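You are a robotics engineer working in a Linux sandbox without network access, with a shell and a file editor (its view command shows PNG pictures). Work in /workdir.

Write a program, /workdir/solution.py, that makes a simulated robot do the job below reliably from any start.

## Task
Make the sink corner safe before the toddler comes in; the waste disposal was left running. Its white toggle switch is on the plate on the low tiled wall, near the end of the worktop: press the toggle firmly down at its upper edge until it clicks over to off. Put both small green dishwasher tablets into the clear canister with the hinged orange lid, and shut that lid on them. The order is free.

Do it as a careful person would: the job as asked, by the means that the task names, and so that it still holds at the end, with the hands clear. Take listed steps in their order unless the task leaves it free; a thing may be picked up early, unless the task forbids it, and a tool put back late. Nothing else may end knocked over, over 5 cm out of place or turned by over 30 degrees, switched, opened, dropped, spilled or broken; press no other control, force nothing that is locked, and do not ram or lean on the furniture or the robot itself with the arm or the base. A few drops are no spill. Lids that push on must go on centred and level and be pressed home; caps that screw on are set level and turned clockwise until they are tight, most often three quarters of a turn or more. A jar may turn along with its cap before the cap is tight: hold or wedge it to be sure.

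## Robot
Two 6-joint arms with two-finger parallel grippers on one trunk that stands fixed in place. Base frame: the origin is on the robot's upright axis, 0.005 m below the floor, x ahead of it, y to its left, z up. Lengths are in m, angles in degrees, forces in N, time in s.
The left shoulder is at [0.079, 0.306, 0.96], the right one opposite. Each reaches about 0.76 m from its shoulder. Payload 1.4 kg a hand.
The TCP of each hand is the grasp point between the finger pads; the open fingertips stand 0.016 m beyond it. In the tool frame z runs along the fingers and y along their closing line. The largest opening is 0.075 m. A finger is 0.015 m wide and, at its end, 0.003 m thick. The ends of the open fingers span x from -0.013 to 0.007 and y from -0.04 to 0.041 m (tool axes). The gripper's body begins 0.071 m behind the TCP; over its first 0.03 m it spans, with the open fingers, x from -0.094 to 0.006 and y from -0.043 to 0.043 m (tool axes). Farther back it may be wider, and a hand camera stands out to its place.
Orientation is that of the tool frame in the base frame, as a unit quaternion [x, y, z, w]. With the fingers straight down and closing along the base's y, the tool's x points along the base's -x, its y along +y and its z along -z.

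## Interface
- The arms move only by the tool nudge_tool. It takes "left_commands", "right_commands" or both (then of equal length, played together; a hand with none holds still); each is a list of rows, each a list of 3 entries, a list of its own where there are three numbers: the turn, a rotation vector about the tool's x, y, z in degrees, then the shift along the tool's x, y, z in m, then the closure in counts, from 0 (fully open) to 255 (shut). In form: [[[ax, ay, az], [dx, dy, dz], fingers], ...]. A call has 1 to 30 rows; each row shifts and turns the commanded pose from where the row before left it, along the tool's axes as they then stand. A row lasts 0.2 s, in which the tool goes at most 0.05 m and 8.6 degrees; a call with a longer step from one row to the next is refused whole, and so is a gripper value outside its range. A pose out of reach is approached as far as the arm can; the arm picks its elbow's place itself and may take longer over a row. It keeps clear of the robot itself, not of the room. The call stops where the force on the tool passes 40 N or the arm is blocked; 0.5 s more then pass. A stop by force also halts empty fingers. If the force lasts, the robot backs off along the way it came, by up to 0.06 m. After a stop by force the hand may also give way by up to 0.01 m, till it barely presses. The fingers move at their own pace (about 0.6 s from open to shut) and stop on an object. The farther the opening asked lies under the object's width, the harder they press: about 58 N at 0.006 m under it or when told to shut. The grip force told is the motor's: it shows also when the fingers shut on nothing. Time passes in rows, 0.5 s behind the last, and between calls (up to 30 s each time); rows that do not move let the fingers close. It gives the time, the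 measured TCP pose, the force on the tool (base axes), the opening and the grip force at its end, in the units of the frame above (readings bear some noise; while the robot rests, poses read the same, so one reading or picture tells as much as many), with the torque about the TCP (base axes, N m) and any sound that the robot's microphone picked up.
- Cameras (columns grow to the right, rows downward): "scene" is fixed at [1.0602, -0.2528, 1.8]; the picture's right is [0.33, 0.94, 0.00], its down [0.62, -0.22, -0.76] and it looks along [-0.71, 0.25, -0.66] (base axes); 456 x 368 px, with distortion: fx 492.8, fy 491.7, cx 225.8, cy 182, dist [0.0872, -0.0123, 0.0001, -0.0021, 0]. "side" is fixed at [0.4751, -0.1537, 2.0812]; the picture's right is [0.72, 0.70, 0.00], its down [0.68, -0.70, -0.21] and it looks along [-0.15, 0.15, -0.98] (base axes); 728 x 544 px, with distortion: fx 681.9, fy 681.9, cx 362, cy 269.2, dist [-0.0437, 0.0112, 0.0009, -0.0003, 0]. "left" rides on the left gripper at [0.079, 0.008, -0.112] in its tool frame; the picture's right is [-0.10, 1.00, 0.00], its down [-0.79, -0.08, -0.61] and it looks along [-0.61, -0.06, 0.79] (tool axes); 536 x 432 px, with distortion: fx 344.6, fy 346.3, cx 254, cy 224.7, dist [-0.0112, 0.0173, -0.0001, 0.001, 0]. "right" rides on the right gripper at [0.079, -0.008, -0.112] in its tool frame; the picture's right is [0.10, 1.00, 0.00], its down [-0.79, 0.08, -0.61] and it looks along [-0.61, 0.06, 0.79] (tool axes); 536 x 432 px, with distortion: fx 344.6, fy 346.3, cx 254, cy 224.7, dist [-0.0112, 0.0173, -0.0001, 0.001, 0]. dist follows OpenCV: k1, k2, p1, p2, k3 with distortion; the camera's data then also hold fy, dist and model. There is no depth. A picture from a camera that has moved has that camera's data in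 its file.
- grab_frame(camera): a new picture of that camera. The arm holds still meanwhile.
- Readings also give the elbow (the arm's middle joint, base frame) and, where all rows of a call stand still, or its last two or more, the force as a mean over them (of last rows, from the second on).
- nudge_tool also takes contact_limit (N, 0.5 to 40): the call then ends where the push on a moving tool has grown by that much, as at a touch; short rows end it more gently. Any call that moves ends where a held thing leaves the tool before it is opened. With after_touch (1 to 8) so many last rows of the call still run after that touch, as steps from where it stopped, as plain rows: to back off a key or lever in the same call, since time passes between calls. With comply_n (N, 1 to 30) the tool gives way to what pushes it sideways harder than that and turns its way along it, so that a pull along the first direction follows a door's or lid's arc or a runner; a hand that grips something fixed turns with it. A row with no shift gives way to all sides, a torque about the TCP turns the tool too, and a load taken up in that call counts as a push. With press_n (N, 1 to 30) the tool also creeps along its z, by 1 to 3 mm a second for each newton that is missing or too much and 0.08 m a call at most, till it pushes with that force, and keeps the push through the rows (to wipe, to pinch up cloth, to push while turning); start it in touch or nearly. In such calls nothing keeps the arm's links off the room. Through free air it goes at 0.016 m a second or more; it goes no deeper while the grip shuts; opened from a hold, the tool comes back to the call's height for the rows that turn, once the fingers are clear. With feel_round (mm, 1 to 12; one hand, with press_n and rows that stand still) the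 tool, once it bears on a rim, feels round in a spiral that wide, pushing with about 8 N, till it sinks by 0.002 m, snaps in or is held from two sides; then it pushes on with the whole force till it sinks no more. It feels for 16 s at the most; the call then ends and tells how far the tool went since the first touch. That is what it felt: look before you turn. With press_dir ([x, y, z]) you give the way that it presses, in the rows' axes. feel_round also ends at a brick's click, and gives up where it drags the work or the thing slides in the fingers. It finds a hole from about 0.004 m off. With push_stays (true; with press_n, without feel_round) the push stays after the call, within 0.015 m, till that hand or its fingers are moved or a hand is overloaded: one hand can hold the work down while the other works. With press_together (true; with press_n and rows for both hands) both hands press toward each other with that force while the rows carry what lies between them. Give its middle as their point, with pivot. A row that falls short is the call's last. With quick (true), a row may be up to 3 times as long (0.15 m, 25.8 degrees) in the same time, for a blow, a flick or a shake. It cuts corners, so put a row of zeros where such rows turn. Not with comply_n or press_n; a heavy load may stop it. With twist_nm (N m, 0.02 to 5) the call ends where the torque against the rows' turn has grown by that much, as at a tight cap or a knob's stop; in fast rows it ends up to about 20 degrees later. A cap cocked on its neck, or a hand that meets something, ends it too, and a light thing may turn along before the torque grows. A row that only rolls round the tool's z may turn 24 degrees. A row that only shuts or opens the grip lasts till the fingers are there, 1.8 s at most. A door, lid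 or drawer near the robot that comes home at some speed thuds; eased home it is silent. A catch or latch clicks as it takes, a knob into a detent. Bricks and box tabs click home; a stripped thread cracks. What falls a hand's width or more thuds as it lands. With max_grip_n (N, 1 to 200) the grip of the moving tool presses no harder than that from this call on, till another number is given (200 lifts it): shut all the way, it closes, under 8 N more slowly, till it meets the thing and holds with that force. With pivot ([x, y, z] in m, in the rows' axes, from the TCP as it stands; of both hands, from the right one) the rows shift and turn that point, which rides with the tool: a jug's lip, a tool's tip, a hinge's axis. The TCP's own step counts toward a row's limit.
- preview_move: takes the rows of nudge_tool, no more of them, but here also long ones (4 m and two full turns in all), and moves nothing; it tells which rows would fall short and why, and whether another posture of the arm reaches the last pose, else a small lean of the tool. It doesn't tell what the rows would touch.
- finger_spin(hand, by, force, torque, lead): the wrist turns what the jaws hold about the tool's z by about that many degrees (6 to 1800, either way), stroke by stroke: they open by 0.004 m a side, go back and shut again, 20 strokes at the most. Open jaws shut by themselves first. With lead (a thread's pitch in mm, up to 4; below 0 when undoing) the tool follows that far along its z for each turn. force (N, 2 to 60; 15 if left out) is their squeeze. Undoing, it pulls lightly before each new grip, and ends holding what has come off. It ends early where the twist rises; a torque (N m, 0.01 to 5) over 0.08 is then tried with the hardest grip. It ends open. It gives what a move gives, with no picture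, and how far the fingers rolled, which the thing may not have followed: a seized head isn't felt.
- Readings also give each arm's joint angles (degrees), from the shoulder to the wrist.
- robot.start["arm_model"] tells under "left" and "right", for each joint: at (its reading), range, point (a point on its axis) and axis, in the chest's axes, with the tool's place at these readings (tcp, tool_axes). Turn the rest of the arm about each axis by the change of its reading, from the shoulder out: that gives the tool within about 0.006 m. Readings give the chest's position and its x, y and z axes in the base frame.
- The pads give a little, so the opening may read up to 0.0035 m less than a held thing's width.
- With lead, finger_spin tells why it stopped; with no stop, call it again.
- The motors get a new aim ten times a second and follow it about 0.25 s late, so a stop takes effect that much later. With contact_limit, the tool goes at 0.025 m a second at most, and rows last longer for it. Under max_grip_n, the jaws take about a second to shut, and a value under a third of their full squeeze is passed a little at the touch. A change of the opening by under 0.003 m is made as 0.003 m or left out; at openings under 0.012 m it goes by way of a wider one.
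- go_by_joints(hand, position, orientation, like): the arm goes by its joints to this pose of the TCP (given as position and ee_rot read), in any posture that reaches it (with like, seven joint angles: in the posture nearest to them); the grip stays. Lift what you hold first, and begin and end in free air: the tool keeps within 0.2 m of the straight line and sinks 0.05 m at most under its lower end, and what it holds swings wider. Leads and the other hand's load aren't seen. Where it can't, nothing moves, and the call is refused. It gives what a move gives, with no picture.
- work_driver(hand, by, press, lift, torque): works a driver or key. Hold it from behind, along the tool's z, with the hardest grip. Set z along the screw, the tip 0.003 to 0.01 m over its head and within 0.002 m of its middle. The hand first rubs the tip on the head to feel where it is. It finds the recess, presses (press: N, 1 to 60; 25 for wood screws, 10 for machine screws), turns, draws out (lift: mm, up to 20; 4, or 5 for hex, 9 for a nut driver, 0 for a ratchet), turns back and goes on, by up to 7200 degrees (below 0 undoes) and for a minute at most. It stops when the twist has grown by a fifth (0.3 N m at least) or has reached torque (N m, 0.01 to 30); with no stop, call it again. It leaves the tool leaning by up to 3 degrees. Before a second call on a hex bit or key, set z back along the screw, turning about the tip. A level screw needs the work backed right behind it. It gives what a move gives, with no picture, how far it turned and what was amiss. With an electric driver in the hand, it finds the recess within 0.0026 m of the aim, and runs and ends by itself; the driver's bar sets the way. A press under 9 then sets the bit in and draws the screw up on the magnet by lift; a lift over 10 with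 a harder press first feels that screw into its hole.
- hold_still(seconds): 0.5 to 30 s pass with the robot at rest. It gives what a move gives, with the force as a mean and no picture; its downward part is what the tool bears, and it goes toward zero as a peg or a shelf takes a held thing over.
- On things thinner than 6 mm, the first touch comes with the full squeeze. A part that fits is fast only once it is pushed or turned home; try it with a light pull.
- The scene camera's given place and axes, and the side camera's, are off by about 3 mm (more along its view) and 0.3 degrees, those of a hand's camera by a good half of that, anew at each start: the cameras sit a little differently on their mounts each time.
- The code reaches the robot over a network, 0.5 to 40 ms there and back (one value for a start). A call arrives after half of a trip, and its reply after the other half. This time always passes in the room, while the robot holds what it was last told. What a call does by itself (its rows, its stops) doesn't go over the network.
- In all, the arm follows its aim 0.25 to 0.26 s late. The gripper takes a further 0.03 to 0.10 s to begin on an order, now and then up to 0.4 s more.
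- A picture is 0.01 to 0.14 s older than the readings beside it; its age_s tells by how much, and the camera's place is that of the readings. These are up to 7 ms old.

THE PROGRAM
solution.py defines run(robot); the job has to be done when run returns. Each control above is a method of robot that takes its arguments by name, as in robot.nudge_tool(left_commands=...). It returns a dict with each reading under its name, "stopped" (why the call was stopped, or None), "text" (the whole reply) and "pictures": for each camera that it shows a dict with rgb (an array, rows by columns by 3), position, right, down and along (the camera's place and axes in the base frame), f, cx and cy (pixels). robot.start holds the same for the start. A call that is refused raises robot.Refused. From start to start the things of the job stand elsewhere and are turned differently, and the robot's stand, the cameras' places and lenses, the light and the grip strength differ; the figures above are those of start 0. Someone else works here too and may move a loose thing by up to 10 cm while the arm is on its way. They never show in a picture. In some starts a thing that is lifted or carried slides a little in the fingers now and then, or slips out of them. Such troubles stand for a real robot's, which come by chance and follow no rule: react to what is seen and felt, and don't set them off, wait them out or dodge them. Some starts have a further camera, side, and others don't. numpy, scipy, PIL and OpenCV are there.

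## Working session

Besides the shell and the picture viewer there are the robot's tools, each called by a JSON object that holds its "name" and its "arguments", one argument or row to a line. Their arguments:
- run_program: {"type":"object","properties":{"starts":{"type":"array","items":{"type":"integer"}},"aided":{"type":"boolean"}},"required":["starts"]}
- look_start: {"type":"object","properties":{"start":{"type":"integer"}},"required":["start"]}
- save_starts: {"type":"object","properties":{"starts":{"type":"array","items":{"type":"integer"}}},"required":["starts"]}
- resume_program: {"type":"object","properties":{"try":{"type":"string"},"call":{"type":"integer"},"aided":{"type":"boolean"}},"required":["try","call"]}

Start 0 reads:
t: 0.0
left_position: [0.3784, 0.4065, 0.8852]
left_ee_rot: [0.005, 1.0, -0.002, 0.001]
left_wrist_force: [-1.0, -0.3, -0.7]
left_ft_torque: [0.02, 0.01, -0.01]
left_width: 0.075
left_gripper_force: 0.0
left_joint angles: [-16.5, 25.9, 0.0, 94.4, 59.7, 89.6, -17.0]
left_elbow: [0.1899, 0.3379, 1.197]
right_position: [0.2389, -0.463, 0.7711]
right_ee_rot: [-0.004, 1.0, -0.004, 0.001]
right_wrist_force: [-0.6, 0.8, 0.2]
right_ft_torque: [0.0, -0.02, 0.0]
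right_width: 0.075
right_gripper_force: 0.1
right_joint angles: [-35.9, 21.0, 0.0, 133.4, 25.3, 90.3, -36.5]
right_elbow: [0.1532, -0.367, 1.2072]
chest position: [-0.0, 0.0001, 0.9598]
chest axes: [[1.0, 0.0, 0.0], [0.0, 1.0, 0.0], [0.0, 0.0, 1.0]]
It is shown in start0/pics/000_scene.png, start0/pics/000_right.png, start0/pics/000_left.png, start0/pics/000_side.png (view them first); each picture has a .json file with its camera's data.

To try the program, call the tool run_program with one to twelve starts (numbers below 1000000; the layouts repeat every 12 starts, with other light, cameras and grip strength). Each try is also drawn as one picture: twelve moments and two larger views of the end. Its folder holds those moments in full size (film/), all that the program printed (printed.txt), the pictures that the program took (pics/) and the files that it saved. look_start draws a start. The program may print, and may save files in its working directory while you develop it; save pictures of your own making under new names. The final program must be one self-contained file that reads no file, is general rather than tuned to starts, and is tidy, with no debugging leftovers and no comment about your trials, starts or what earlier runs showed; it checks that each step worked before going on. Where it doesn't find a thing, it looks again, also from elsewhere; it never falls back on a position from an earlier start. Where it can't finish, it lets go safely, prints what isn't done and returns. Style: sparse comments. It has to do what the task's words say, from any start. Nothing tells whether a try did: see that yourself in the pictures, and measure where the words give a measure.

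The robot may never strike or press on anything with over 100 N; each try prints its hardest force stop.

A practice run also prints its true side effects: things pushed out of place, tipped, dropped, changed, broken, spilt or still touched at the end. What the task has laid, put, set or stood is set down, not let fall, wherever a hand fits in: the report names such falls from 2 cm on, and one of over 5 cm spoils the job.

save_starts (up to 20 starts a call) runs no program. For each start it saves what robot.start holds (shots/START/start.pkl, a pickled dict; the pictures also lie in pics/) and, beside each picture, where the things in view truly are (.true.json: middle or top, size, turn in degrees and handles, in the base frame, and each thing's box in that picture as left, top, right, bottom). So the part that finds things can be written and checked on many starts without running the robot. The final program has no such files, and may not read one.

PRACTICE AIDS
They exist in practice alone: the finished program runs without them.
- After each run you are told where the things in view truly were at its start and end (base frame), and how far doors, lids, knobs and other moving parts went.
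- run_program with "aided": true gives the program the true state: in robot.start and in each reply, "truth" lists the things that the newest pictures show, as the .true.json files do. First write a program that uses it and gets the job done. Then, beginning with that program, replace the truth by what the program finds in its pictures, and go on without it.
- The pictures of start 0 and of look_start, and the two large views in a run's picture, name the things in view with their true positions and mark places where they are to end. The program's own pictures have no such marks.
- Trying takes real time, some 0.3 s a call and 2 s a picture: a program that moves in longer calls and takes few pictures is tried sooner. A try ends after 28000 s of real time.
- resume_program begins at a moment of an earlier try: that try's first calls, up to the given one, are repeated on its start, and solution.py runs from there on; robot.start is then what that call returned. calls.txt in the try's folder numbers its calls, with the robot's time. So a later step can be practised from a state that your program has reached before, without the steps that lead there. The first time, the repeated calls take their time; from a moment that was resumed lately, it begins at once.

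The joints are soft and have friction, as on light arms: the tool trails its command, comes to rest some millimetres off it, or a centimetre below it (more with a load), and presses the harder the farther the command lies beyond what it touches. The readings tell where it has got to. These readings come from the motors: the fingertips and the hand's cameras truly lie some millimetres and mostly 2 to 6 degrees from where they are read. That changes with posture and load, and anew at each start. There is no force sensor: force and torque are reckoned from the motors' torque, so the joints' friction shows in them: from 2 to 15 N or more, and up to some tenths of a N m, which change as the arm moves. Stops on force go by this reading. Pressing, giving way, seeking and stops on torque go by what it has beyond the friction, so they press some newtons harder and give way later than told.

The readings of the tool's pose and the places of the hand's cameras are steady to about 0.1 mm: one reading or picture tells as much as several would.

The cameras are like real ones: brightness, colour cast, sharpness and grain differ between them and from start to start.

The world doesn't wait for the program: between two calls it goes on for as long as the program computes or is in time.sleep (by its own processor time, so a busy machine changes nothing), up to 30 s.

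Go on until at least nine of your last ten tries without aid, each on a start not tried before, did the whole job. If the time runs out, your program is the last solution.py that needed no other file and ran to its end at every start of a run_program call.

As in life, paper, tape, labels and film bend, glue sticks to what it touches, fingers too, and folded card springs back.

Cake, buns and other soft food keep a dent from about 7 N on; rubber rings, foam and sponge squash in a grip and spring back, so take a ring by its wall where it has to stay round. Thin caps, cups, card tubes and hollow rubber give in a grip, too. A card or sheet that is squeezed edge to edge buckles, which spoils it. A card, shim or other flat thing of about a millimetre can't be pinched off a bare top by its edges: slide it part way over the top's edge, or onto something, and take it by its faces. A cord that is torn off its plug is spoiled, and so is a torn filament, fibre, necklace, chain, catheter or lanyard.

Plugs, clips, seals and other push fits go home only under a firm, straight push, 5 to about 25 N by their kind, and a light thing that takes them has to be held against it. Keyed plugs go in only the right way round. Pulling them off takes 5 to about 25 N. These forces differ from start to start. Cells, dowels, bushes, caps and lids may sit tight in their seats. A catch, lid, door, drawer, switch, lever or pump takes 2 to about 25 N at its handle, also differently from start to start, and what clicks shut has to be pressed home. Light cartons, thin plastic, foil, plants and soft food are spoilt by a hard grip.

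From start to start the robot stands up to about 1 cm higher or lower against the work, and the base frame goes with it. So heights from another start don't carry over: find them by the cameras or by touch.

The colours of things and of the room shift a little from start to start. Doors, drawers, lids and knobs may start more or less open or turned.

```bash
cd /workdir; ls -laR . | head -60; cat start0/pics/*.json; nproc; free -g; python3 -V
```

```text
.:
total 16
drwxr-xr-x  4 agent agent 4096 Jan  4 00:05 .
drwxr-xr-x 22 root  root  4096 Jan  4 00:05 ..
drwxr-xr-x  2 agent agent 4096 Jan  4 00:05 pics
drwxr-xr-x  3 agent agent 4096 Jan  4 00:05 start0

./pics:
total 8
drwxr-xr-x 2 agent agent 4096 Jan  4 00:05 .
drwxr-xr-x 4 agent agent 4096 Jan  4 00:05 ..

./start0:
total 12
drwxr-xr-x 3 agent agent 4096 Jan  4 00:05 .
drwxr-xr-x 4 agent agent 4096 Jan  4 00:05 ..
drwxr-xr-x 2 agent agent 4096 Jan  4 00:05 pics

./start0/pics:
total 1456
drwxr-xr-x 2 agent agent   4096 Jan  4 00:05 .
drwxr-xr-x 3 agent agent   4096 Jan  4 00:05 ..
-rw-r--r-- 1 agent agent    278 Jan  1  1970 000_left.json
-rw-r--r-- 1 agent agent 277966 Jan  1  1970 000_left.png
-rw-r--r-- 1 agent agent    277 Jan  1  1970 000_right.json
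-rw-r--r-- 1 agent agent 325304 Jan  1  1970 000_right.png
-rw-r--r-- 1 agent agent    273 Jan  1  1970 000_scene.json
-rw-r--r-- 1 agent agent 275514 Jan  1  1970 000_scene.png
-rw-r--r-- 1 agent agent    276 Jan  1  1970 000_side.json
-rw-r--r-- 1 agent agent 580474 Jan  1  1970 000_side.png
{"position": [0.3001, 0.4158, 0.9961], "right": [0.1084, 0.9941, -0.0039], "down": [0.7842, -0.0832, 0.6149], "along": [0.6109, -0.0697, -0.7886], "f": 344.6, "cx": 254.0, "cy": 224.7, "fy": 346.3, "dist": [-0.0112, 0.0173, -0.0001, 0.001, 0], "model": "radial", "age_s": 0.136}{"position": [0.1592, -0.4707, 0.8838], "right": [-0.1062, 0.9943, -0.0062], "down": [0.7852, 0.0876, 0.613], "along": [0.6101, 0.0603, -0.7901], "f": 344.6, "cx": 254.0, "cy": 224.7, "fy": 346.3, "dist": [-0.0112, 0.0173, -0.0001, 0.001, 0], "model": "radial", "age_s": 0.121}{"position": [1.0602, -0.2528, 1.8], "right": [0.328, 0.9447, 0.0], "down": [0.6193, -0.2151, -0.7551], "along": [-0.7133, 0.2477, -0.6556], "f": 492.8, "cx": 225.8, "cy": 182.0, "fy": 491.7, "dist": [0.0872, -0.0123, 0.0001, -0.0021, 0], "model": "radial", "age_s": 0.119}{"position": [0.4751, -0.1537, 2.0812], "right": [0.7173, 0.6967, 0.0], "down": [0.681, -0.7012, -0.2109], "along": [-0.1469, 0.1513, -0.9775], "f": 681.9, "cx": 362.0, "cy": 269.2, "fy": 681.9, "dist": [-0.0437, 0.0112, 0.0009, -0.0003, 0], "model": "radial", "age_s": 0.105}2
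               total        used        free      shared  buff/cache   available
Mem:               3           0           3           0           0           3
Swap:              0           0           0
Python 3.13.15
```

View /workdir/start0/pics/000_scene.png

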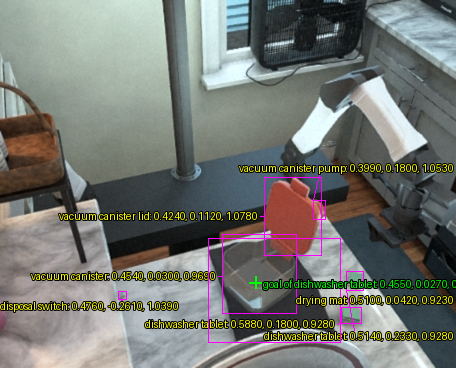

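View /workdir/start0/pics/000_side.png

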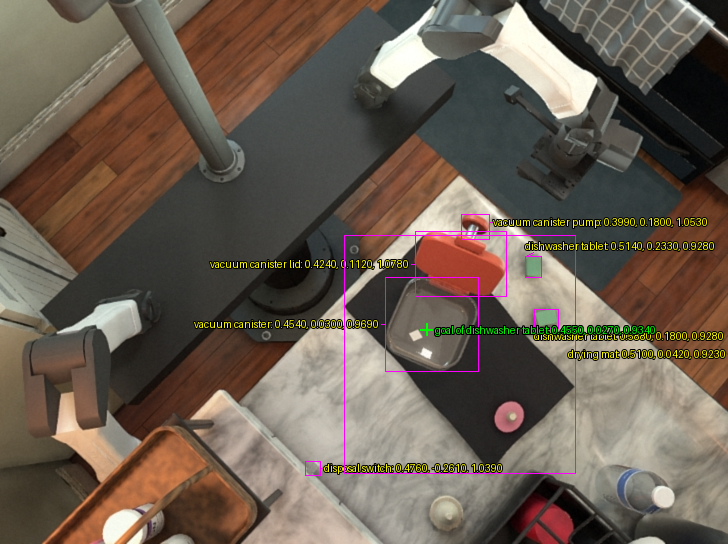

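View /workdir/start0/pics/000_left.png

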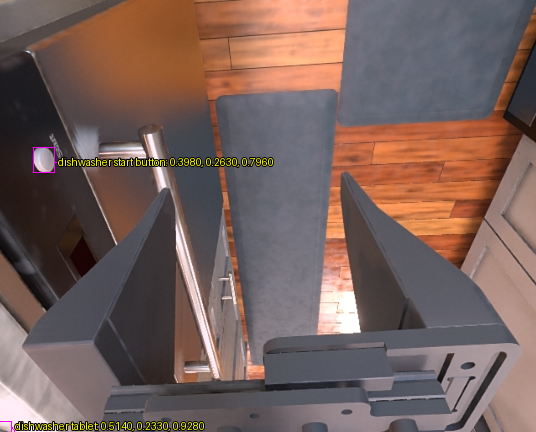

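View /workdir/start0/pics/000_right.png

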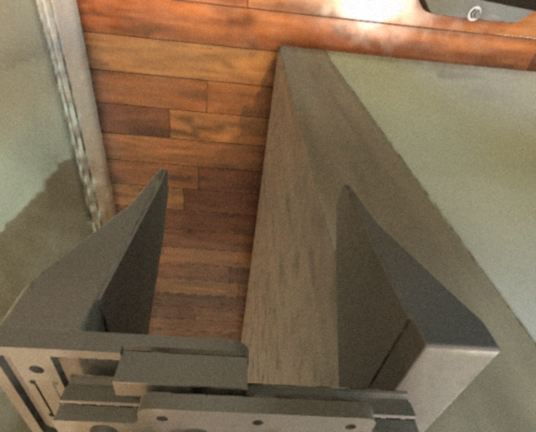

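{"name": "save_starts", "arguments": {
  "starts": [0,1,2,3,4,5,6,7,8,9,10,11,12,13,14,15,16,17,18,19]
}}

```text
shots/0: start.pkl, pics/000_scene.true.json, pics/000_right.true.json, pics/000_left.true.json, pics/000_side.true.json
shots/1: start.pkl, pics/000_scene.true.json, pics/000_right.true.json, pics/000_left.true.json, pics/000_side.true.json
shots/2: start.pkl, pics/000_scene.true.json, pics/000_right.true.json, pics/000_left.true.json, pics/000_side.true.json
shots/3: start.pkl, pics/000_scene.true.json, pics/000_right.true.json, pics/000_left.true.json, pics/000_side.true.json
shots/4: start.pkl, pics/000_scene.true.json, pics/000_right.true.json, pics/000_left.true.json, pics/000_side.true.json
shots/5: start.pkl, pics/000_scene.true.json, pics/000_right.true.json, pics/000_left.true.json, pics/000_side.true.json
shots/6: start.pkl, pics/000_scene.true.json, pics/000_right.true.json, pics/000_left.true.json, pics/000_side.true.json
shots/7: start.pkl, pics/000_scene.true.json, pics/000_right.true.json, pics/000_left.true.json, pics/000_side.true.json
shots/8: start.pkl, pics/000_scene.true.json, pics/000_right.true.json, pics/000_left.true.json, pics/000_side.true.json
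shots/9: start.pkl, pics/000_scene.true.json, pics/000_right.true.json, pics/000_left.true.json, pics/000_side.true.json
shots/10: start.pkl, pics/000_scene.true.json, pics/000_right.true.json, pics/000_left.true.json, pics/000_side.true.json
shots/11: start.pkl, pics/000_scene.true.json, pics/000_right.true.json, pics/000_left.true.json, pics/000_side.true.json
shots/12: start.pkl, pics/000_scene.true.json, pics/000_right.true.json, pics/000_left.true.json, pics/000_side.true.json
shots/13: start.pkl, pics/000_scene.true.json, pics/000_right.true.json, pics/000_left.true.json, pics/000_side.true.json
shots/14: start.pkl, pics/000_scene.true.json, pics/000_right.true.json, pics/000_left.true.json, pics/000_side.true.json
shots/15: start.pkl, pics/000_scene.true.json, pics/000_right.true.json, pics/000_left.true.json, pics/000_side.true.json
shots/16: start.pkl, pics/000_scene.true.json, pics/000_right.true.json, pics/000_left.true.json, pics/000_side.true.json
shots/17: start.pkl, pics/000_scene.true.json, pics/000_right.true.json, pics/000_left.true.json, pics/000_side.true.json
shots/18: start.pkl, pics/000_scene.true.json, pics/000_right.true.json, pics/000_left.true.json, pics/000_side.true.json
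shots/19: start.pkl, pics/000_scene.true.json, pics/000_right.true.json, pics/000_left.true.json, pics/000_side.true.json
```

```bash
cd /workdir; ls shots/0 shots/0/pics; for c in scene side left right; do python3 -m json.tool --compact shots/0/pics/000_$c.true.json; echo; done; python3 -c "
import pickle
s=pickle.load(open('shots/0/start.pkl','rb'))
for k,v in s.items():
    if k=='pictures':
        for c,p in v.items(): print(c,{a:(b if a!='rgb' else b.shape) for a,b in p.items()})
    else: print(k,repr(v))
"; pip list 2>/dev/null
```

```text
shots/0:
pics
start.pkl

shots/0/pics:
000_left.json
000_left.png
000_left.true.json
000_right.json
000_right.png
000_right.true.json
000_scene.json
000_scene.png
000_scene.true.json
000_side.json
000_side.png
000_side.true.json
{"time_s":0.0,"things":[{"name":"disposal switch","centre":[0.476,-0.261,1.039],"handles":[[0.476,-0.253,1.042]],"moves":"turns","axis":[1.0,0.01,0.0],"pivot":[0.476,-0.272,1.035],"now":40.0,"shut_open":[0.0,40.0],"box":[118,291,126,299]},{"name":"dishwasher tablet","centre":[0.588,0.18,0.928],"size":[0.036,0.026,0.015],"yaw":57.0,"tilt":0,"foot_top_z":[0.92,0.935],"box":[341,307,361,323]},{"name":"vacuum canister","centre":[0.454,0.03,0.969],"size":[0.125,0.13,0.088],"yaw":20.0,"tilt":1,"foot_top_z":[0.924,1.014],"box":[222,234,296,313]},{"name":"dishwasher tablet","centre":[0.514,0.233,0.928],"size":[0.036,0.026,0.015],"yaw":-48.0,"tilt":0,"foot_top_z":[0.92,0.935],"box":[346,271,363,290]},{"name":"vacuum canister lid","centre":[0.424,0.112,1.078],"handles":[[0.42,0.122,1.155]],"moves":"turns","axis":[-0.94,-0.34,0.0],"pivot":[0.432,0.092,1.013],"now":100.0,"shut_open":[0.0,100.0],"box":[264,177,321,255]},{"name":"dishwasher start button","centre":[0.398,0.263,0.796],"handles":[[0.398,0.265,0.796]],"moves":"slides","axis":[0.01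,-1.0,0.0],"now":-0.0,"shut_open":[0.0,0.002]},{"name":"vacuum canister pump","centre":[0.399,0.18,1.053],"handles":[[0.397,0.185,1.052]],"moves":"slides","axis":[0.34,-0.92,0.18],"now":-0.0,"shut_open":[0.0,0.03],"box":[313,200,325,219]},{"name":"drying mat","centre":[0.51,0.042,0.923],"corners":[[0.325,-0.045,0.924],[0.692,-0.073,0.925],[0.701,0.127,0.925],[0.337,0.144,0.923]],"top_z":0.938,"own_corners":[[0.692,-0.073,0.925],[0.701,0.127,0.925],[0.337,0.144,0.923],[0.325,-0.045,0.924]],"lies_open":0.97,"box":[208,238,340,342]}]}

{"time_s":0.0,"things":[{"name":"disposal switch","centre":[0.476,-0.261,1.039],"handles":[[0.476,-0.253,1.042]],"moves":"turns","axis":[1.0,0.01,0.0],"pivot":[0.476,-0.272,1.035],"now":40.0,"shut_open":[0.0,40.0],"box":[305,461,320,475]},{"name":"dishwasher tablet","centre":[0.588,0.18,0.928],"size":[0.036,0.026,0.015],"yaw":57.0,"tilt":0,"foot_top_z":[0.92,0.935],"box":[534,309,558,328]},{"name":"vacuum canister","centre":[0.454,0.03,0.969],"size":[0.125,0.13,0.088],"yaw":20.0,"tilt":1,"foot_top_z":[0.924,1.014],"box":[385,277,478,371]},{"name":"dishwasher tablet","centre":[0.514,0.233,0.928],"size":[0.036,0.026,0.015],"yaw":-48.0,"tilt":0,"foot_top_z":[0.92,0.935],"box":[525,256,541,277]},{"name":"vacuum canister lid","centre":[0.424,0.112,1.078],"handles":[[0.42,0.122,1.155]],"moves":"turns","axis":[-0.94,-0.34,0.0],"pivot":[0.432,0.092,1.013],"now":100.0,"shut_open":[0.0,100.0],"box":[415,231,506,296]},{"name":"dishwasher start button","centre":[0.398,0.263,0.796],"handles":[[0.398,0.265,0.796]],"moves":"slides","axis":[0.01,-1.0,0.0],"now":-0.0,"shut_open":[0.0,0.002]},{"name":"vacuum canister pump","centre":[0.399,0.18,1.053],"handles":[[0.397,0.185,1.052]],"moves":"slides","axis":[0.34,-0.92,0.18],"now":-0.0,"shut_open":[0.0,0.03],"box":[461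,214,489,239]},{"name":"drying mat","centre":[0.51,0.042,0.923],"corners":[[0.325,-0.045,0.924],[0.692,-0.073,0.925],[0.701,0.127,0.925],[0.337,0.144,0.923]],"top_z":0.938,"own_corners":[[0.692,-0.073,0.925],[0.701,0.127,0.925],[0.337,0.144,0.923],[0.325,-0.045,0.924]],"lies_open":0.97,"box":[344,235,575,473]}]}

{"time_s":0.0,"things":[{"name":"disposal switch","centre":[0.476,-0.261,1.039],"handles":[[0.476,-0.253,1.042]],"moves":"turns","axis":[1.0,0.01,0.0],"pivot":[0.476,-0.272,1.035],"now":40.0,"shut_open":[0.0,40.0]},{"name":"dishwasher tablet","centre":[0.588,0.18,0.928],"size":[0.036,0.026,0.015],"yaw":57.0,"tilt":0,"foot_top_z":[0.92,0.935]},{"name":"vacuum canister","centre":[0.454,0.03,0.969],"size":[0.125,0.13,0.088],"yaw":20.0,"tilt":1,"foot_top_z":[0.924,1.014]},{"name":"dishwasher tablet","centre":[0.514,0.233,0.928],"size":[0.036,0.026,0.015],"yaw":-48.0,"tilt":0,"foot_top_z":[0.92,0.935],"box":[-30,421,11,456]},{"name":"vacuum canister lid","centre":[0.424,0.112,1.078],"handles":[[0.42,0.122,1.155]],"moves":"turns","axis":[-0.94,-0.34,0.0],"pivot":[0.432,0.092,1.013],"now":100.0,"shut_open":[0.0,100.0]},{"name":"dishwasher start button","centre":[0.398,0.263,0.796],"handles":[[0.398,0.265,0.796]],"moves":"slides","axis":[0.01,-1.0,0.0],"now":-0.0,"shut_open":[0.0,0.002],"box":[33,147,54,172]},{"name":"vacuum canister pump","centre":[0.399,0.18,1.053],"handles":[[0.397,0.185,1.052]],"moves":"slides","axis":[0.34,-0.92,0.18],"now":-0.0,"shut_open":[0.0,0.03]},{"name":"drying mat","centre":[0.51,0.042,0.923],"corners":[[0.325,-0.045,0.924],[0.692,-0.073,0.925],[0.701,0.127,0.925],[0.337,0.144,0.923]],"top_z":0.938,"own_corners":[[0.692,-0.073,0.925],[0.701,0.127,0.925],[0.337,0.144,0.923],[0.325,-0.045,0.924]],"lies_open":0.97}]}

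{"time_s":0.0,"things":[{"name":"disposal switch","centre":[0.476,-0.261,1.039],"handles":[[0.476,-0.253,1.042]],"moves":"turns","axis":[1.0,0.01,0.0],"pivot":[0.476,-0.272,1.035],"now":40.0,"shut_open":[0.0,40.0]},{"name":"dishwasher tablet","centre":[0.588,0.18,0.928],"size":[0.036,0.026,0.015],"yaw":57.0,"tilt":0,"foot_top_z":[0.92,0.935]},{"name":"vacuum canister","centre":[0.454,0.03,0.969],"size":[0.125,0.13,0.088],"yaw":20.0,"tilt":1,"foot_top_z":[0.924,1.014]},{"name":"dishwasher tablet","centre":[0.514,0.233,0.928],"size":[0.036,0.026,0.015],"yaw":-48.0,"tilt":0,"foot_top_z":[0.92,0.935]},{"name":"vacuum canister lid","centre":[0.424,0.112,1.078],"handles":[[0.42,0.122,1.155]],"moves":"turns","axis":[-0.94,-0.34,0.0],"pivot":[0.432,0.092,1.013],"now":100.0,"shut_open":[0.0,100.0]},{"name":"dishwasher start button","centre":[0.398,0.263,0.796],"handles":[[0.398,0.265,0.796]],"moves":"slides","axis":[0.01,-1.0,0.0],"now":-0.0,"shut_open":[0.0,0.002]},{"name":"vacuum canister pump","centre":[0.399,0.18,1.053],"handles":[[0.397,0.185,1.052]],"moves":"slides","axis":[0.34,-0.92,0.18],"now":-0.0,"shut_open":[0.0,0.03]},{"name":"drying mat","centre":[0.51,0.042,0.923],"corners":[[0.325,-0.045,0.924],[0.692,-0.073,0.925],[0.701,0.127,0.925],[0.337,0.144,0.923]],"top_z":0.938,"own_corners":[[0.692,-0.073,0.925],[0.701,0.127,0.925],[0.337,0.144,0.923],[0.325,-0.045,0.924]],"lies_open":0.97}]}

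stopped None
text 't: 0.0\nleft_position: [0.3784, 0.4065, 0.8852]\nleft_ee_rot: [0.005, 1.0, -0.002, 0.001]\nleft_wrist_force: [-1.0, -0.3, -0.7]\nleft_ft_torque: [0.02, 0.01, -0.01]\nleft_width: 0.075\nleft_gripper_force: 0.0\nleft_joint angles: [-16.5, 25.9, 0.0, 94.4, 59.7, 89.6, -17.0]\nleft_elbow: [0.1899, 0.3379, 1.197]\nright_position: [0.2389, -0.463, 0.7711]\nright_ee_rot: [-0.004, 1.0, -0.004, 0.001]\nright_wrist_force: [-0.6, 0.8, 0.2]\nright_ft_torque: [0.0, -0.02, 0.0]\nright_width: 0.075\nright_gripper_force: 0.1\nright_joint angles: [-35.9, 21.0, 0.0, 133.4, 25.3, 90.3, -36.5]\nright_elbow: [0.1532, -0.367, 1.2072]\nchest position: [-0.0, 0.0001, 0.9598]\nchest axes: [[1.0, 0.0, 0.0], [0.0, 1.0, 0.0], [0.0, 0.0, 1.0]]'
t 0.0
left_position [0.3784, 0.4065, 0.8852]
left_ee_rot [0.005, 1.0, -0.002, 0.001]
left_wrist_force [-1.0, -0.3, -0.7]
left_ft_torque [0.02, 0.01, -0.01]
left_width 0.075
left_gripper_force 0.0
left_joint angles [-16.5, 25.9, 0.0, 94.4, 59.7, 89.6, -17.0]
left_elbow [0.1899, 0.3379, 1.197]
right_position [0.2389, -0.463, 0.7711]
right_ee_rot [-0.004, 1.0, -0.004, 0.001]
right_wrist_force [-0.6, 0.8, 0.2]
right_ft_torque [0.0, -0.02, 0.0]
right_width 0.075
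right_gripper_force 0.1
right_joint angles [-35.9, 21.0, 0.0, 133.4, 25.3, 90.3, -36.5]
right_elbow [0.1532, -0.367, 1.2072]
chest position [-0.0, 0.0001, 0.9598]
chest axes [[1.0, 0.0, 0.0], [0.0, 1.0, 0.0], [0.0, 0.0, 1.0]]
scene {'position': array([ 1.0602, -0.2528,  1.8   ]), 'right': array([0.328 , 0.9447, 0.    ]), 'down': array([ 0.6193, -0.2151, -0.7551]), 'along': array([-0.7133,  0.2477, -0.6556]), 'f': 492.8, 'cx': 225.8, 'cy': 182.0, 'fy': 491.7, 'dist': array([ 0.0872, -0.0123,  0.0001, -0.0021,  0.    ]), 'model': 'radial', 'age_s': 0.119, 'rgb': (368, 456, 3)}
right {'position': array([ 0.1592, -0.4707,  0.8838]), 'right': array([-0.1062,  0.9943, -0.0062]), 'down': array([0.7852, 0.0876, 0.613 ]), 'along': array([ 0.6101,  0.0603, -0.7901]), 'f': 344.6, 'cx': 254.0, 'cy': 224.7, 'fy': 346.3, 'dist': array([-0.0112,  0.0173, -0.0001,  0.001 ,  0.    ]), 'model': 'radial', 'age_s': 0.121, 'rgb': (432, 536, 3)}
left {'position': array([0.3001, 0.4158, 0.9961]), 'right': array([ 0.1084,  0.9941, -0.0039]), 'down': array([ 0.7842, -0.0832,  0.6149]), 'along': array([ 0.6109, -0.0697, -0.7886]), 'f': 344.6, 'cx': 254.0, 'cy': 224.7, 'fy': 346.3, 'dist': array([-0.0112,  0.0173, -0.0001,  0.001 ,  0.    ]), 'model': 'radial', 'age_s': 0.136, 'rgb': (432, 536, 3)}
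side {'position': array([ 0.4751, -0.1537,  2.0812]), 'right': array([0.7173, 0.6967, 0.    ]), 'down': array([ 0.681 , -0.7012, -0.2109]), 'along': array([-0.1469,  0.1513, -0.9775]), 'f': 681.9, 'cx': 362.0, 'cy': 269.2, 'fy': 681.9, 'dist': array([-0.0437,  0.0112,  0.0009, -0.0003,  0.    ]), 'model': 'radial', 'age_s': 0.105, 'rgb': (544, 728, 3)}
arm_model {'left': {'at': [-16.46, 25.94, 0.0, 94.36, 59.67, 89.65, -17.04], 'range': [[-148.0, 173.0], [-88.0, 118.0], [0.0, 0.0], [2.0, 175.0], [-88.0, 88.0], [2.0, 178.0], [-118.0, 118.0]], 'point': [[0.06, 0.3, -0.0409], [0.0792, 0.3056, 0.0], [0.0792, 0.3056, 0.0], [0.1899, 0.3384, 0.2374], [0.4218, 0.4069, 0.1656], [0.4598, 0.4181, 0.0917], [0.422, 0.4067, 0.0563]], 'axis': [[0.0, 0.0, -1.0], [-0.2833, 0.959, 0.0], [0.0, 0.0, 0.0], [-0.2833, 0.959, 0.0], [-0.2833, 0.959, 0.0], [0.959, 0.2833, 0.0007], [-0.0024, 0.0057, 1.0]], 'slides': [False, False, False, False, False, False, False], 'tcp': [0.3783, 0.4064, -0.0748], 'tool_axes': [[-0.9999, 0.0102, -0.0025], [0.0102, 0.9999, -0.0057], [0.0024, -0.0057, -1.0]]}, 'right': {'at': [-35.94, 20.97, 0.0, 133.42, 25.26, 90.29, -36.48], 'range': [[-148.0, 173.0], [-88.0, 118.0], [0.0, 0.0], [2.0, 175.0], [-88.0, 88.0], [2.0, 178.0], [-118.0, 118.0]], 'point': [[0.06, -0.3, -0.0409], [0.0762, -0.3117, 0.0], [0.0762, -0.3117, 0.0], [0.1527, -0.3672, 0.2465], [0.2823, -0.4611, 0.0515], [0.3146, -0.4845, -0.0222], [0.2827, -0.4616, -0.0578]], 'axis': [[0.0, 0.0, 1.0], [0.5869, 0.8097, 0.0], [0.0, 0.0, 0.0], [0.5869, 0.8097, 0.0], [0.5869, 0.8097, 0.0], [-0.8097, 0.5869, -0.0061], [0.002, -0.0077, -1.0]], 'slides': [False, False, False, False, False, False, False], 'tcp': [0.2389, -0.4631, -0.1888], 'tool_axes': [[-1.0, -0.0095, -0.0019], [-0.0095, 0.9999, -0.0078], [0.002, -0.0077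, -1.0]]}}
```

```bash
cd /workdir; python3 -c "
from PIL import Image
import numpy as np
ims=[Image.open(f'shots/{i}/pics/000_scene.png') for i in range(12)]
print([i.size for i in ims])
W=max(i.size[0] for i in ims);H=max(i.size[1] for i in ims)
m=Image.new('RGB',(W*4,H*3))
for k,i in enumerate(ims): m.paste(i,((k%4)*W,(k//4)*H))
m.save('pics/m_scene.png')
ims=[Image.open(f'shots/{i}/pics/000_side.png') for i in range(12)]
print([i.size for i in ims])
W=max(i.size[0] for i in ims);H=max(i.size[1] for i in ims)
m=Image.new('RGB',(W*4,H*3))
for k,i in enumerate(ims): m.paste(i,((k%4)*W,(k//4)*H))
m.resize((2000,int(2000*m.size[1]/m.size[0]))).save('pics/m_side.png')
"
```

```text
[(456, 368), (456, 368), (456, 368), (456, 368), (456, 368), (456, 368), (456, 368), (456, 368), (456, 368), (456, 368), (456, 368), (456, 368)]
[(728, 544), (728, 544), (728, 544), (728, 544), (728, 544), (728, 544), (728, 544), (728, 544), (728, 544), (728, 544), (728, 544), (728, 544)]
```

View /workdir/pics/m_scene.png

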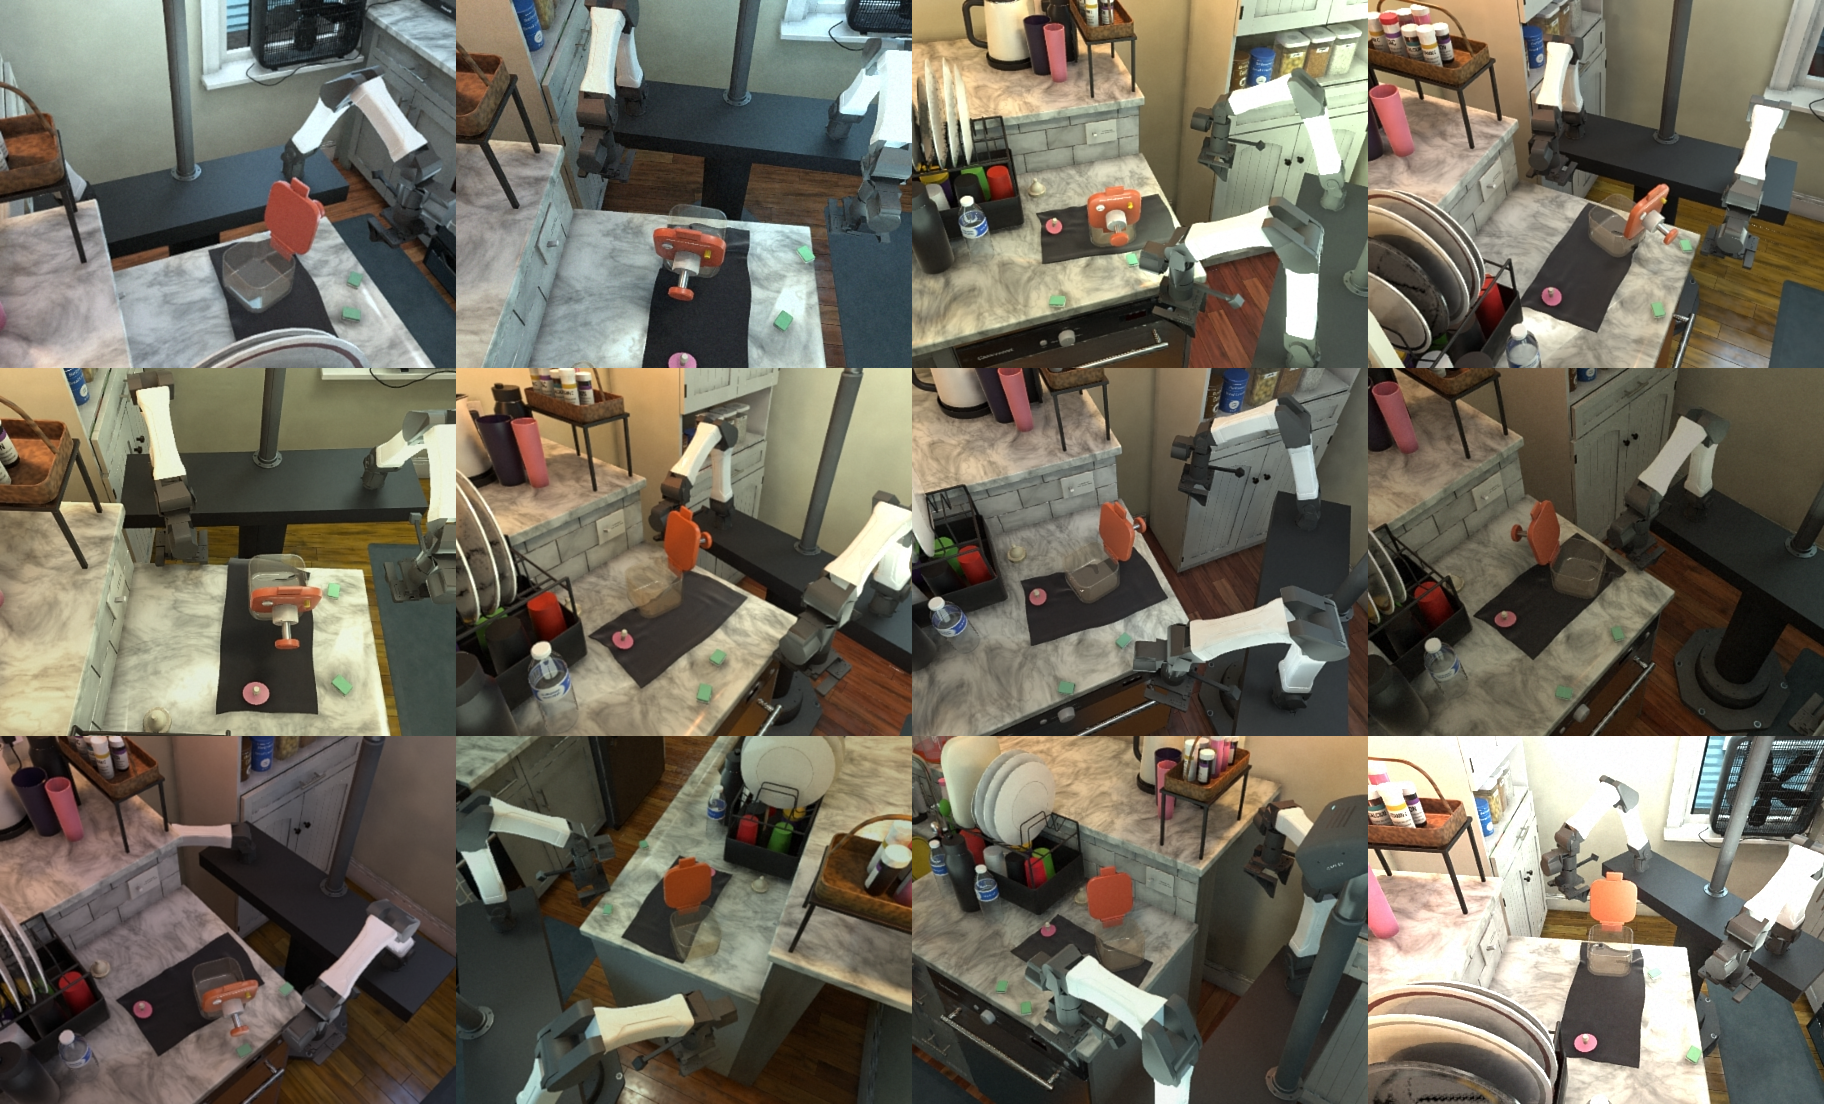

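View /workdir/pics/m_side.png

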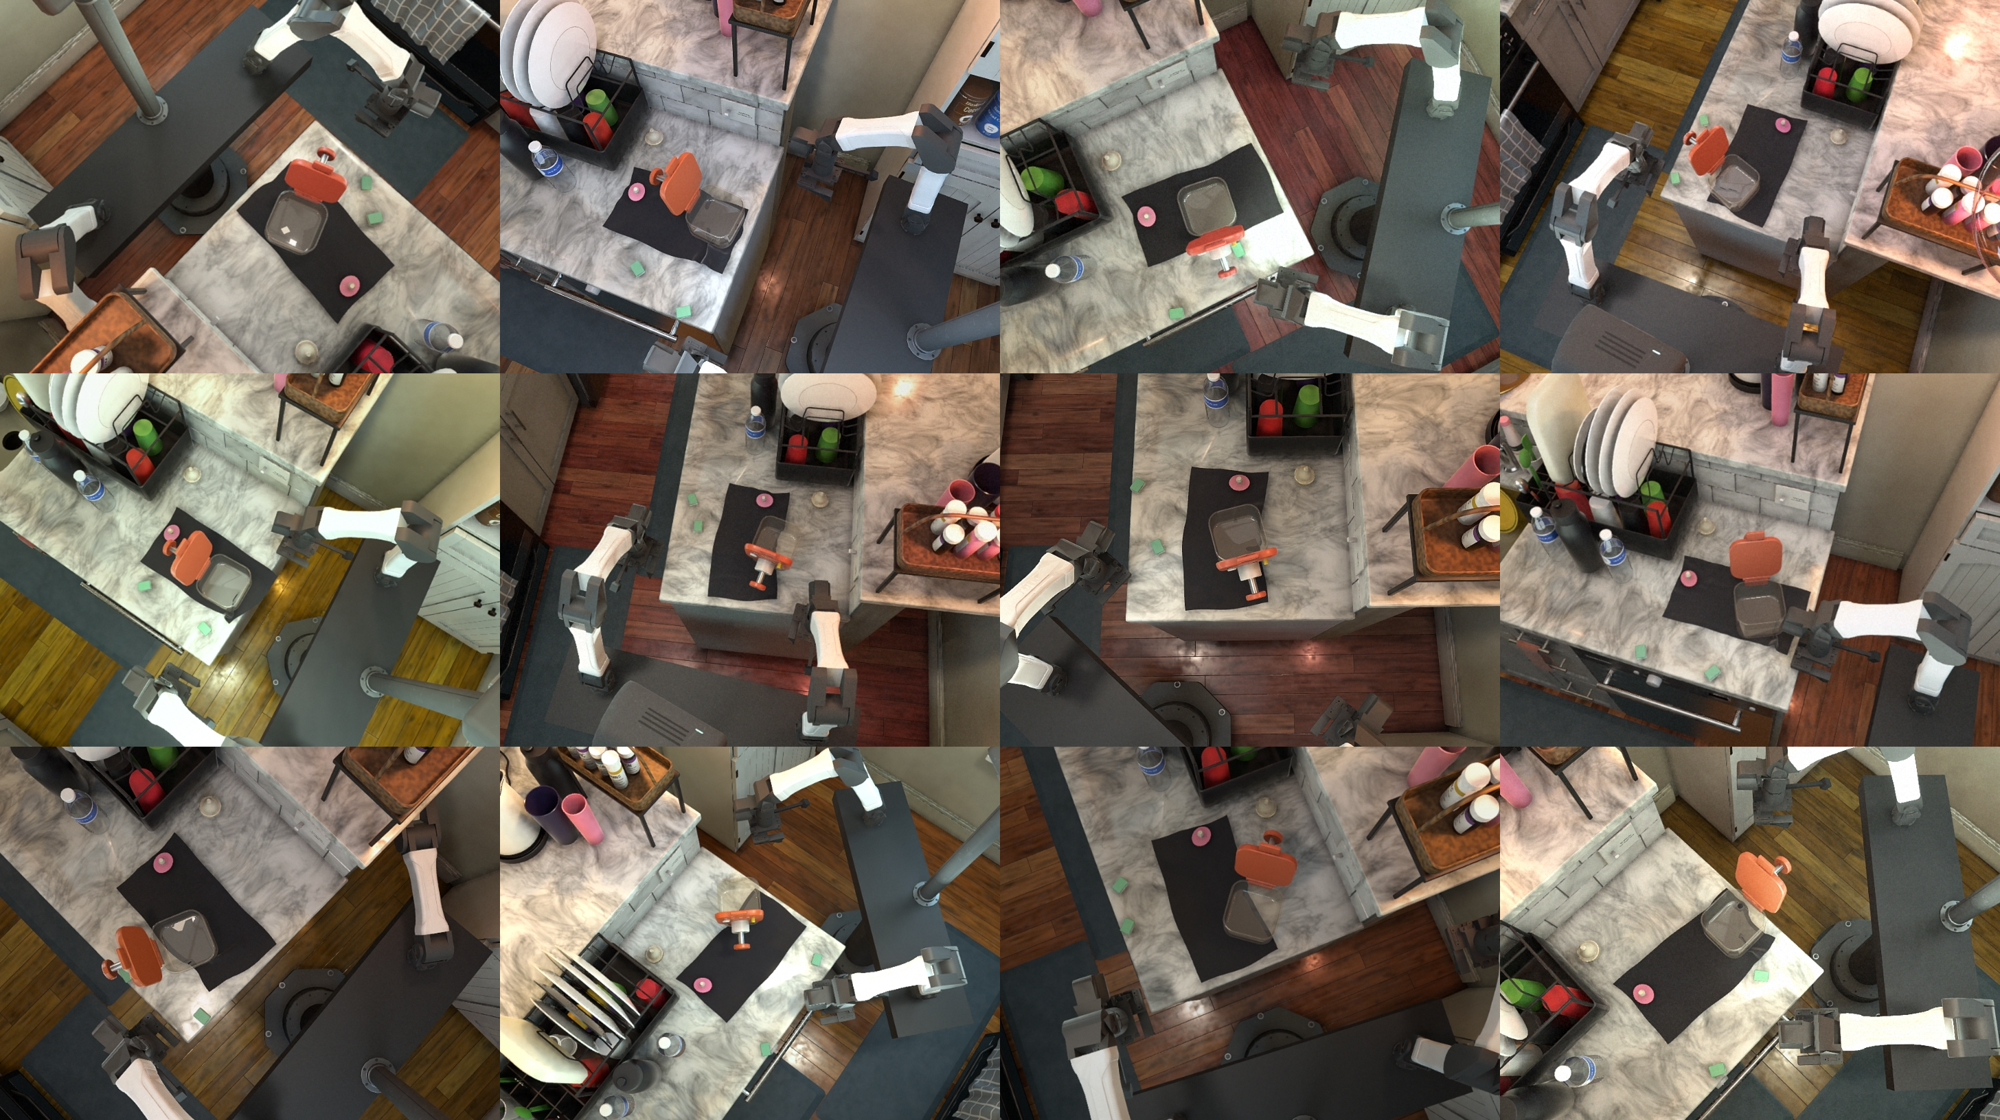

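{"name": "save_starts", "arguments": {
  "starts": [20,21,22,23,24,25,26,27,28,29,30,31,32,33,34,35,36,37,38,39]
}}

```text
shots/20: start.pkl, pics/000_scene.true.json, pics/000_right.true.json, pics/000_left.true.json, pics/000_side.true.json
shots/21: start.pkl, pics/000_scene.true.json, pics/000_right.true.json, pics/000_left.true.json, pics/000_side.true.json
shots/22: start.pkl, pics/000_scene.true.json, pics/000_right.true.json, pics/000_left.true.json, pics/000_side.true.json
shots/23: start.pkl, pics/000_scene.true.json, pics/000_right.true.json, pics/000_left.true.json, pics/000_side.true.json
shots/24: start.pkl, pics/000_scene.true.json, pics/000_right.true.json, pics/000_left.true.json, pics/000_side.true.json
shots/25: start.pkl, pics/000_scene.true.json, pics/000_right.true.json, pics/000_left.true.json, pics/000_side.true.json
shots/26: start.pkl, pics/000_scene.true.json, pics/000_right.true.json, pics/000_left.true.json, pics/000_side.true.json
shots/27: start.pkl, pics/000_scene.true.json, pics/000_right.true.json, pics/000_left.true.json, pics/000_side.true.json
shots/28: start.pkl, pics/000_scene.true.json, pics/000_right.true.json, pics/000_left.true.json, pics/000_side.true.json
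shots/29: start.pkl, pics/000_scene.true.json, pics/000_right.true.json, pics/000_left.true.json, pics/000_side.true.json
shots/30: start.pkl, pics/000_scene.true.json, pics/000_right.true.json, pics/000_left.true.json, pics/000_side.true.json
shots/31: start.pkl, pics/000_scene.true.json, pics/000_right.true.json, pics/000_left.true.json, pics/000_side.true.json
shots/32: start.pkl, pics/000_scene.true.json, pics/000_right.true.json, pics/000_left.true.json, pics/000_side.true.json
shots/33: start.pkl, pics/000_scene.true.json, pics/000_right.true.json, pics/000_left.true.json, pics/000_side.true.json
shots/34: start.pkl, pics/000_scene.true.json, pics/000_right.true.json, pics/000_left.true.json, pics/000_side.true.json
shots/35: start.pkl, pics/000_scene.true.json, pics/000_right.true.json, pics/000_left.true.json, pics/000_side.true.json
shots/36: start.pkl, pics/000_scene.true.json, pics/000_right.true.json, pics/000_left.true.json, pics/000_side.true.json
shots/37: start.pkl, pics/000_scene.true.json, pics/000_right.true.json, pics/000_left.true.json, pics/000_side.true.json
shots/38: start.pkl, pics/000_scene.true.json, pics/000_right.true.json, pics/000_left.true.json, pics/000_side.true.json
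shots/39: start.pkl, pics/000_scene.true.json, pics/000_right.true.json, pics/000_left.true.json, pics/000_side.true.json
```

```bash
cd /workdir; mkdir -p dev; cat > dev/data.py <<'E'
import pickle,json,glob,os
import numpy as np
def starts(): return sorted(int(os.path.basename(p)) for p in glob.glob('/workdir/shots/*'))
def load(i):
    s=pickle.load(open(f'/workdir/shots/{i}/start.pkl','rb'))
    t=json.load(open(f'/workdir/shots/{i}/pics/000_scene.true.json'))['things']
    return s,t
def get(t,n): return [o for o in t if o['name']==n]
def room(t):
    sw=get(t,'disposal switch')[0]
    a=np.arctan2(sw['axis'][1],sw['axis'][0])
    R=np.array([[np.cos(a),-np.sin(a),0],[np.sin(a),np.cos(a),0],[0,0,1]])
    return np.array(sw['pivot']),R,np.degrees(a)
E
python3 -c "
import sys;sys.path.insert(0,'dev')
from data import *
np.set_printoptions(precision=3,suppress=True,linewidth=200)
for i in starts():
    s,t=load(i)
    if not get(t,'disposal switch'): print(i,'no switch');continue
    o,R,a=room(t)
    L=lambda p:(R.T@(np.array(p)-o))
    c=get(t,'vacuum canister')[0]
    print(i,'S' if 'side' in s['pictures'] else '-','%.0f'%a,o,'rob',L([0,0,0])[:2],'can',L(c['centre'])[:2],'%.0f'%((c['yaw']-a+180)%360-180),'tab',*[L(x['centre'])[:2] for x in get(t,'dishwasher tablet')],[x['now'] for x in get(t,'vacuum canister lid')])
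"
```

```text
0 S 1 [ 0.476 -0.272  1.035] rob [-0.473  0.277] can [-0.019  0.302] 19 tab [0.117 0.451] [0.043 0.505] [100.0]
1 S 4 [ 0.646 -0.33   1.036] rob [-0.621  0.374] can [-0.069  0.283] -96 tab [0.07  0.469] [-0.084  0.526] [100.0]
2 S 41 [ 0.8   -0.121  1.037] rob [-0.529  0.612] can [0.03  0.328] -8 tab [0.217 0.524] [0.009 0.451] [100.0]
3 S -1 [ 0.551 -0.327  1.024] rob [-0.557  0.316] can [-0.065  0.346] -20 tab [0.11  0.514] [-0.101  0.521] [100.0]
4 S -4 [ 0.523 -0.363  1.031] rob [-0.547  0.326] can [-0.076  0.332] -86 tab [0.118 0.463] [-0.098  0.467] [100.0]
5 S 7 [ 0.552 -0.319  1.034] rob [-0.51   0.383] can [0.026 0.223] 75 tab [0.163 0.494] [0.075 0.463] [100.0]
6 S 42 [ 0.775 -0.044  1.033] rob [-0.549  0.549] can [0.028 0.269] 104 tab [0.183 0.528] [0.019 0.472] [100.0]
7 S 3 [ 0.564 -0.684  1.034] rob [-0.529  0.711] can [-0.027  0.328] -156 tab [0.229 0.518] [0.037 0.515] [100.0]
8 S -5 [ 0.493 -0.32   1.034] rob [-0.517  0.28 ] can [0.007 0.377] -23 tab [0.056 0.53 ] [-0.142  0.473] [100.0]
9 S 43 [ 0.765 -0.143  1.038] rob [-0.458  0.629] can [-0.068  0.214] -49 tab [0.229 0.529] [-0.073  0.498] [100.0]
10 S 5 [ 0.554 -0.263  1.034] rob [-0.531  0.306] can [-0.037  0.231] -127 tab [0.153 0.507] [0.05  0.526] [100.0]
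11 S 45 [ 0.823 -0.129  1.024] rob [-0.495  0.67 ] can [-0.089  0.315] 90 tab [0.181 0.522] [-0.046  0.444] [100.0]
12 S 1 [ 0.476 -0.272  1.023] rob [-0.473  0.277] can [-0.019  0.302] 19 tab [0.117 0.451] [0.043 0.505] [100.0]
13 S 49 [ 0.78  -0.054  1.028] rob [-0.475  0.621] can [-0.071  0.282] -96 tab [0.068 0.47 ] [-0.087  0.526] [100.0]
14 S 41 [ 0.724 -0.185  1.032] rob [-0.43   0.611] can [0.029 0.326] -8 tab [0.216 0.523] [0.009 0.452] [100.0]
15 S -1 [ 0.551 -0.327  1.034] rob [-0.557  0.316] can [-0.046  0.346] -28 tab [0.11  0.514] [-0.101  0.521] [100.0]
16 S 41 [ 0.754 -0.108  1.037] rob [-0.495  0.579] can [-0.038  0.321] -99 tab [0.121 0.463] [-0.094  0.468] [100.0]
17 S 7 [ 0.552 -0.319  1.024] rob [-0.51   0.383] can [0.024 0.222] 75 tab [0.163 0.494] [0.075 0.463] [100.0]
18 S 42 [ 0.7   -0.111  1.024] rob [-0.448  0.549] can [0.029 0.269] 102 tab [0.184 0.529] [0.02  0.471] [100.0]
19 S 48 [0.804 0.053 1.036] rob [-0.579  0.56 ] can [-0.027  0.328] -156 tab [0.229 0.517] [0.038 0.514] [100.0]
20 S -5 [ 0.493 -0.32   1.023] rob [-0.517  0.28 ] can [0.007 0.376] -22 tab [0.056 0.53 ] [-0.142  0.473] [100.0]
21 S 43 [ 0.767 -0.072  1.023] rob [-0.508  0.579] can [-0.066  0.214] -49 tab [0.229 0.529] [-0.073  0.498] [100.0]
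22 S 5 [ 0.554 -0.263  1.032] rob [-0.531  0.306] can [-0.04   0.229] -127 tab [0.153 0.507] [0.05  0.526] [100.0]
23 S -1 [ 0.643 -0.324  1.036] rob [-0.646  0.318] can [-0.09   0.319] 86 tab [0.179 0.523] [-0.047  0.445] [100.0]
24 S 1 [ 0.476 -0.272  1.028] rob [-0.473  0.277] can [-0.019  0.302] 19 tab [0.117 0.451] [0.043 0.505] [100.0]
25 S 49 [ 0.78  -0.054  1.021] rob [-0.475  0.621] can [-0.071  0.282] -96 tab [0.068 0.47 ] [-0.087  0.526] [100.0]
26 S 41 [ 0.8   -0.121  1.033] rob [-0.529  0.612] can [0.03  0.327] -8 tab [0.217 0.524] [0.009 0.451] [100.0]
27 S -1 [ 0.551 -0.327  1.031] rob [-0.557  0.316] can [-0.048  0.346] -28 tab [0.11  0.514] [-0.101  0.521] [100.0]
28 S 41 [ 0.82  -0.183  1.031] rob [-0.495  0.679] can [-0.047  0.324] -100 tab [0.121 0.463] [-0.095  0.469] [100.0]
29 S 7 [ 0.552 -0.319  1.03 ] rob [-0.51   0.383] can [0.024 0.222] 75 tab [0.163 0.494] [0.075 0.463] [100.0]
30 S -3 [ 0.481 -0.326  1.036] rob [-0.5    0.297] can [0.028 0.268] 104 tab [0.182 0.529] [0.018 0.471] [100.0]
31 S 3 [ 0.496 -0.337  1.029] rob [-0.479  0.361] can [-0.03   0.327] -157 tab [0.229 0.518] [0.037 0.515] [100.0]
32 S -5 [ 0.493 -0.32   1.023] rob [-0.517  0.28 ] can [0.007 0.377] -22 tab [0.056 0.53 ] [-0.142  0.473] [100.0]
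33 S 43 [ 0.767 -0.072  1.029] rob [-0.508  0.579] can [-0.066  0.214] -49 tab [0.229 0.529] [-0.073  0.498] [100.0]
34 S 5 [ 0.554 -0.263  1.024] rob [-0.531  0.306] can [-0.037  0.231] -127 tab [0.153 0.507] [0.05  0.526] [100.0]
35 S 45 [ 0.823 -0.129  1.023] rob [-0.495  0.67 ] can [-0.09   0.312] 90 tab [0.181 0.522] [-0.046  0.444] [100.0]
36 S 1 [ 0.476 -0.272  1.029] rob [-0.473  0.277] can [-0.019  0.302] 19 tab [0.117 0.451] [0.043 0.505] [100.0]
37 S 4 [ 0.553 -0.437  1.036] rob [-0.521  0.475] can [-0.069  0.284] -96 tab [0.07 0.47] [-0.084  0.527] [100.0]
38 S 41 [ 0.8   -0.121  1.038] rob [-0.529  0.612] can [0.03  0.327] -8 tab [0.217 0.524] [0.009 0.451] [100.0]
39 S -1 [ 0.551 -0.327  1.023] rob [-0.557  0.316] can [-0.05   0.347] -28 tab [0.11  0.514] [-0.101  0.521] [100.0]
```

```bash
cd /workdir; python3 -c "
import sys;sys.path.insert(0,'dev')
from data import *
from PIL import Image
def crop(i,cam,name,r,Z=400):
    t=json.load(open(f'shots/{i}/pics/000_{cam}.true.json'))['things']
    b=get(t,name)[0]['box'];cx,cy=(b[0]+b[2])//2,(b[1]+b[3])//2
    return Image.open(f'shots/{i}/pics/000_{cam}.png').crop((cx-r,cy-r,cx+r,cy+r)).resize((Z,Z),Image.BICUBIC)
L=[crop(1,'side','disposal switch',70),crop(7,'side','disposal switch',70),crop(2,'scene','disposal switch',50),crop(4,'scene','disposal switch',70),
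crop(1,'side','vacuum canister lid',90),crop(2,'scene','vacuum canister lid',60),crop(7,'side','vacuum canister lid',100),crop(6,'side','vacuum canister lid',80)]
m=Image.new('RGB',(1600,800))
for k,i in enumerate(L): m.paste(i,((k%4)*400,(k//4)*400))
m.save('pics/z.png')
"
```

```text
Traceback (most recent call last):
  File "<string>", line 9, in <module>
    L=[crop(1,'side','disposal switch',70),crop(7,'side','disposal switch',70),crop(2,'scene','disposal switch',50),crop(4,'scene','disposal switch',70),
                                                                               ~~~~^^^^^^^^^^^^^^^^^^^^^^^^^^^^^^^^
  File "<string>", line 7, in crop
    b=get(t,name)[0]['box'];cx,cy=(b[0]+b[2])//2,(b[1]+b[3])//2
      ~~~~~~~~~~~~~~^^^^^^^
KeyError: 'box'
```

View /workdir/pics/z.png

```text
The path /workdir/pics/z.png does not exist. Please provide a valid path.
```

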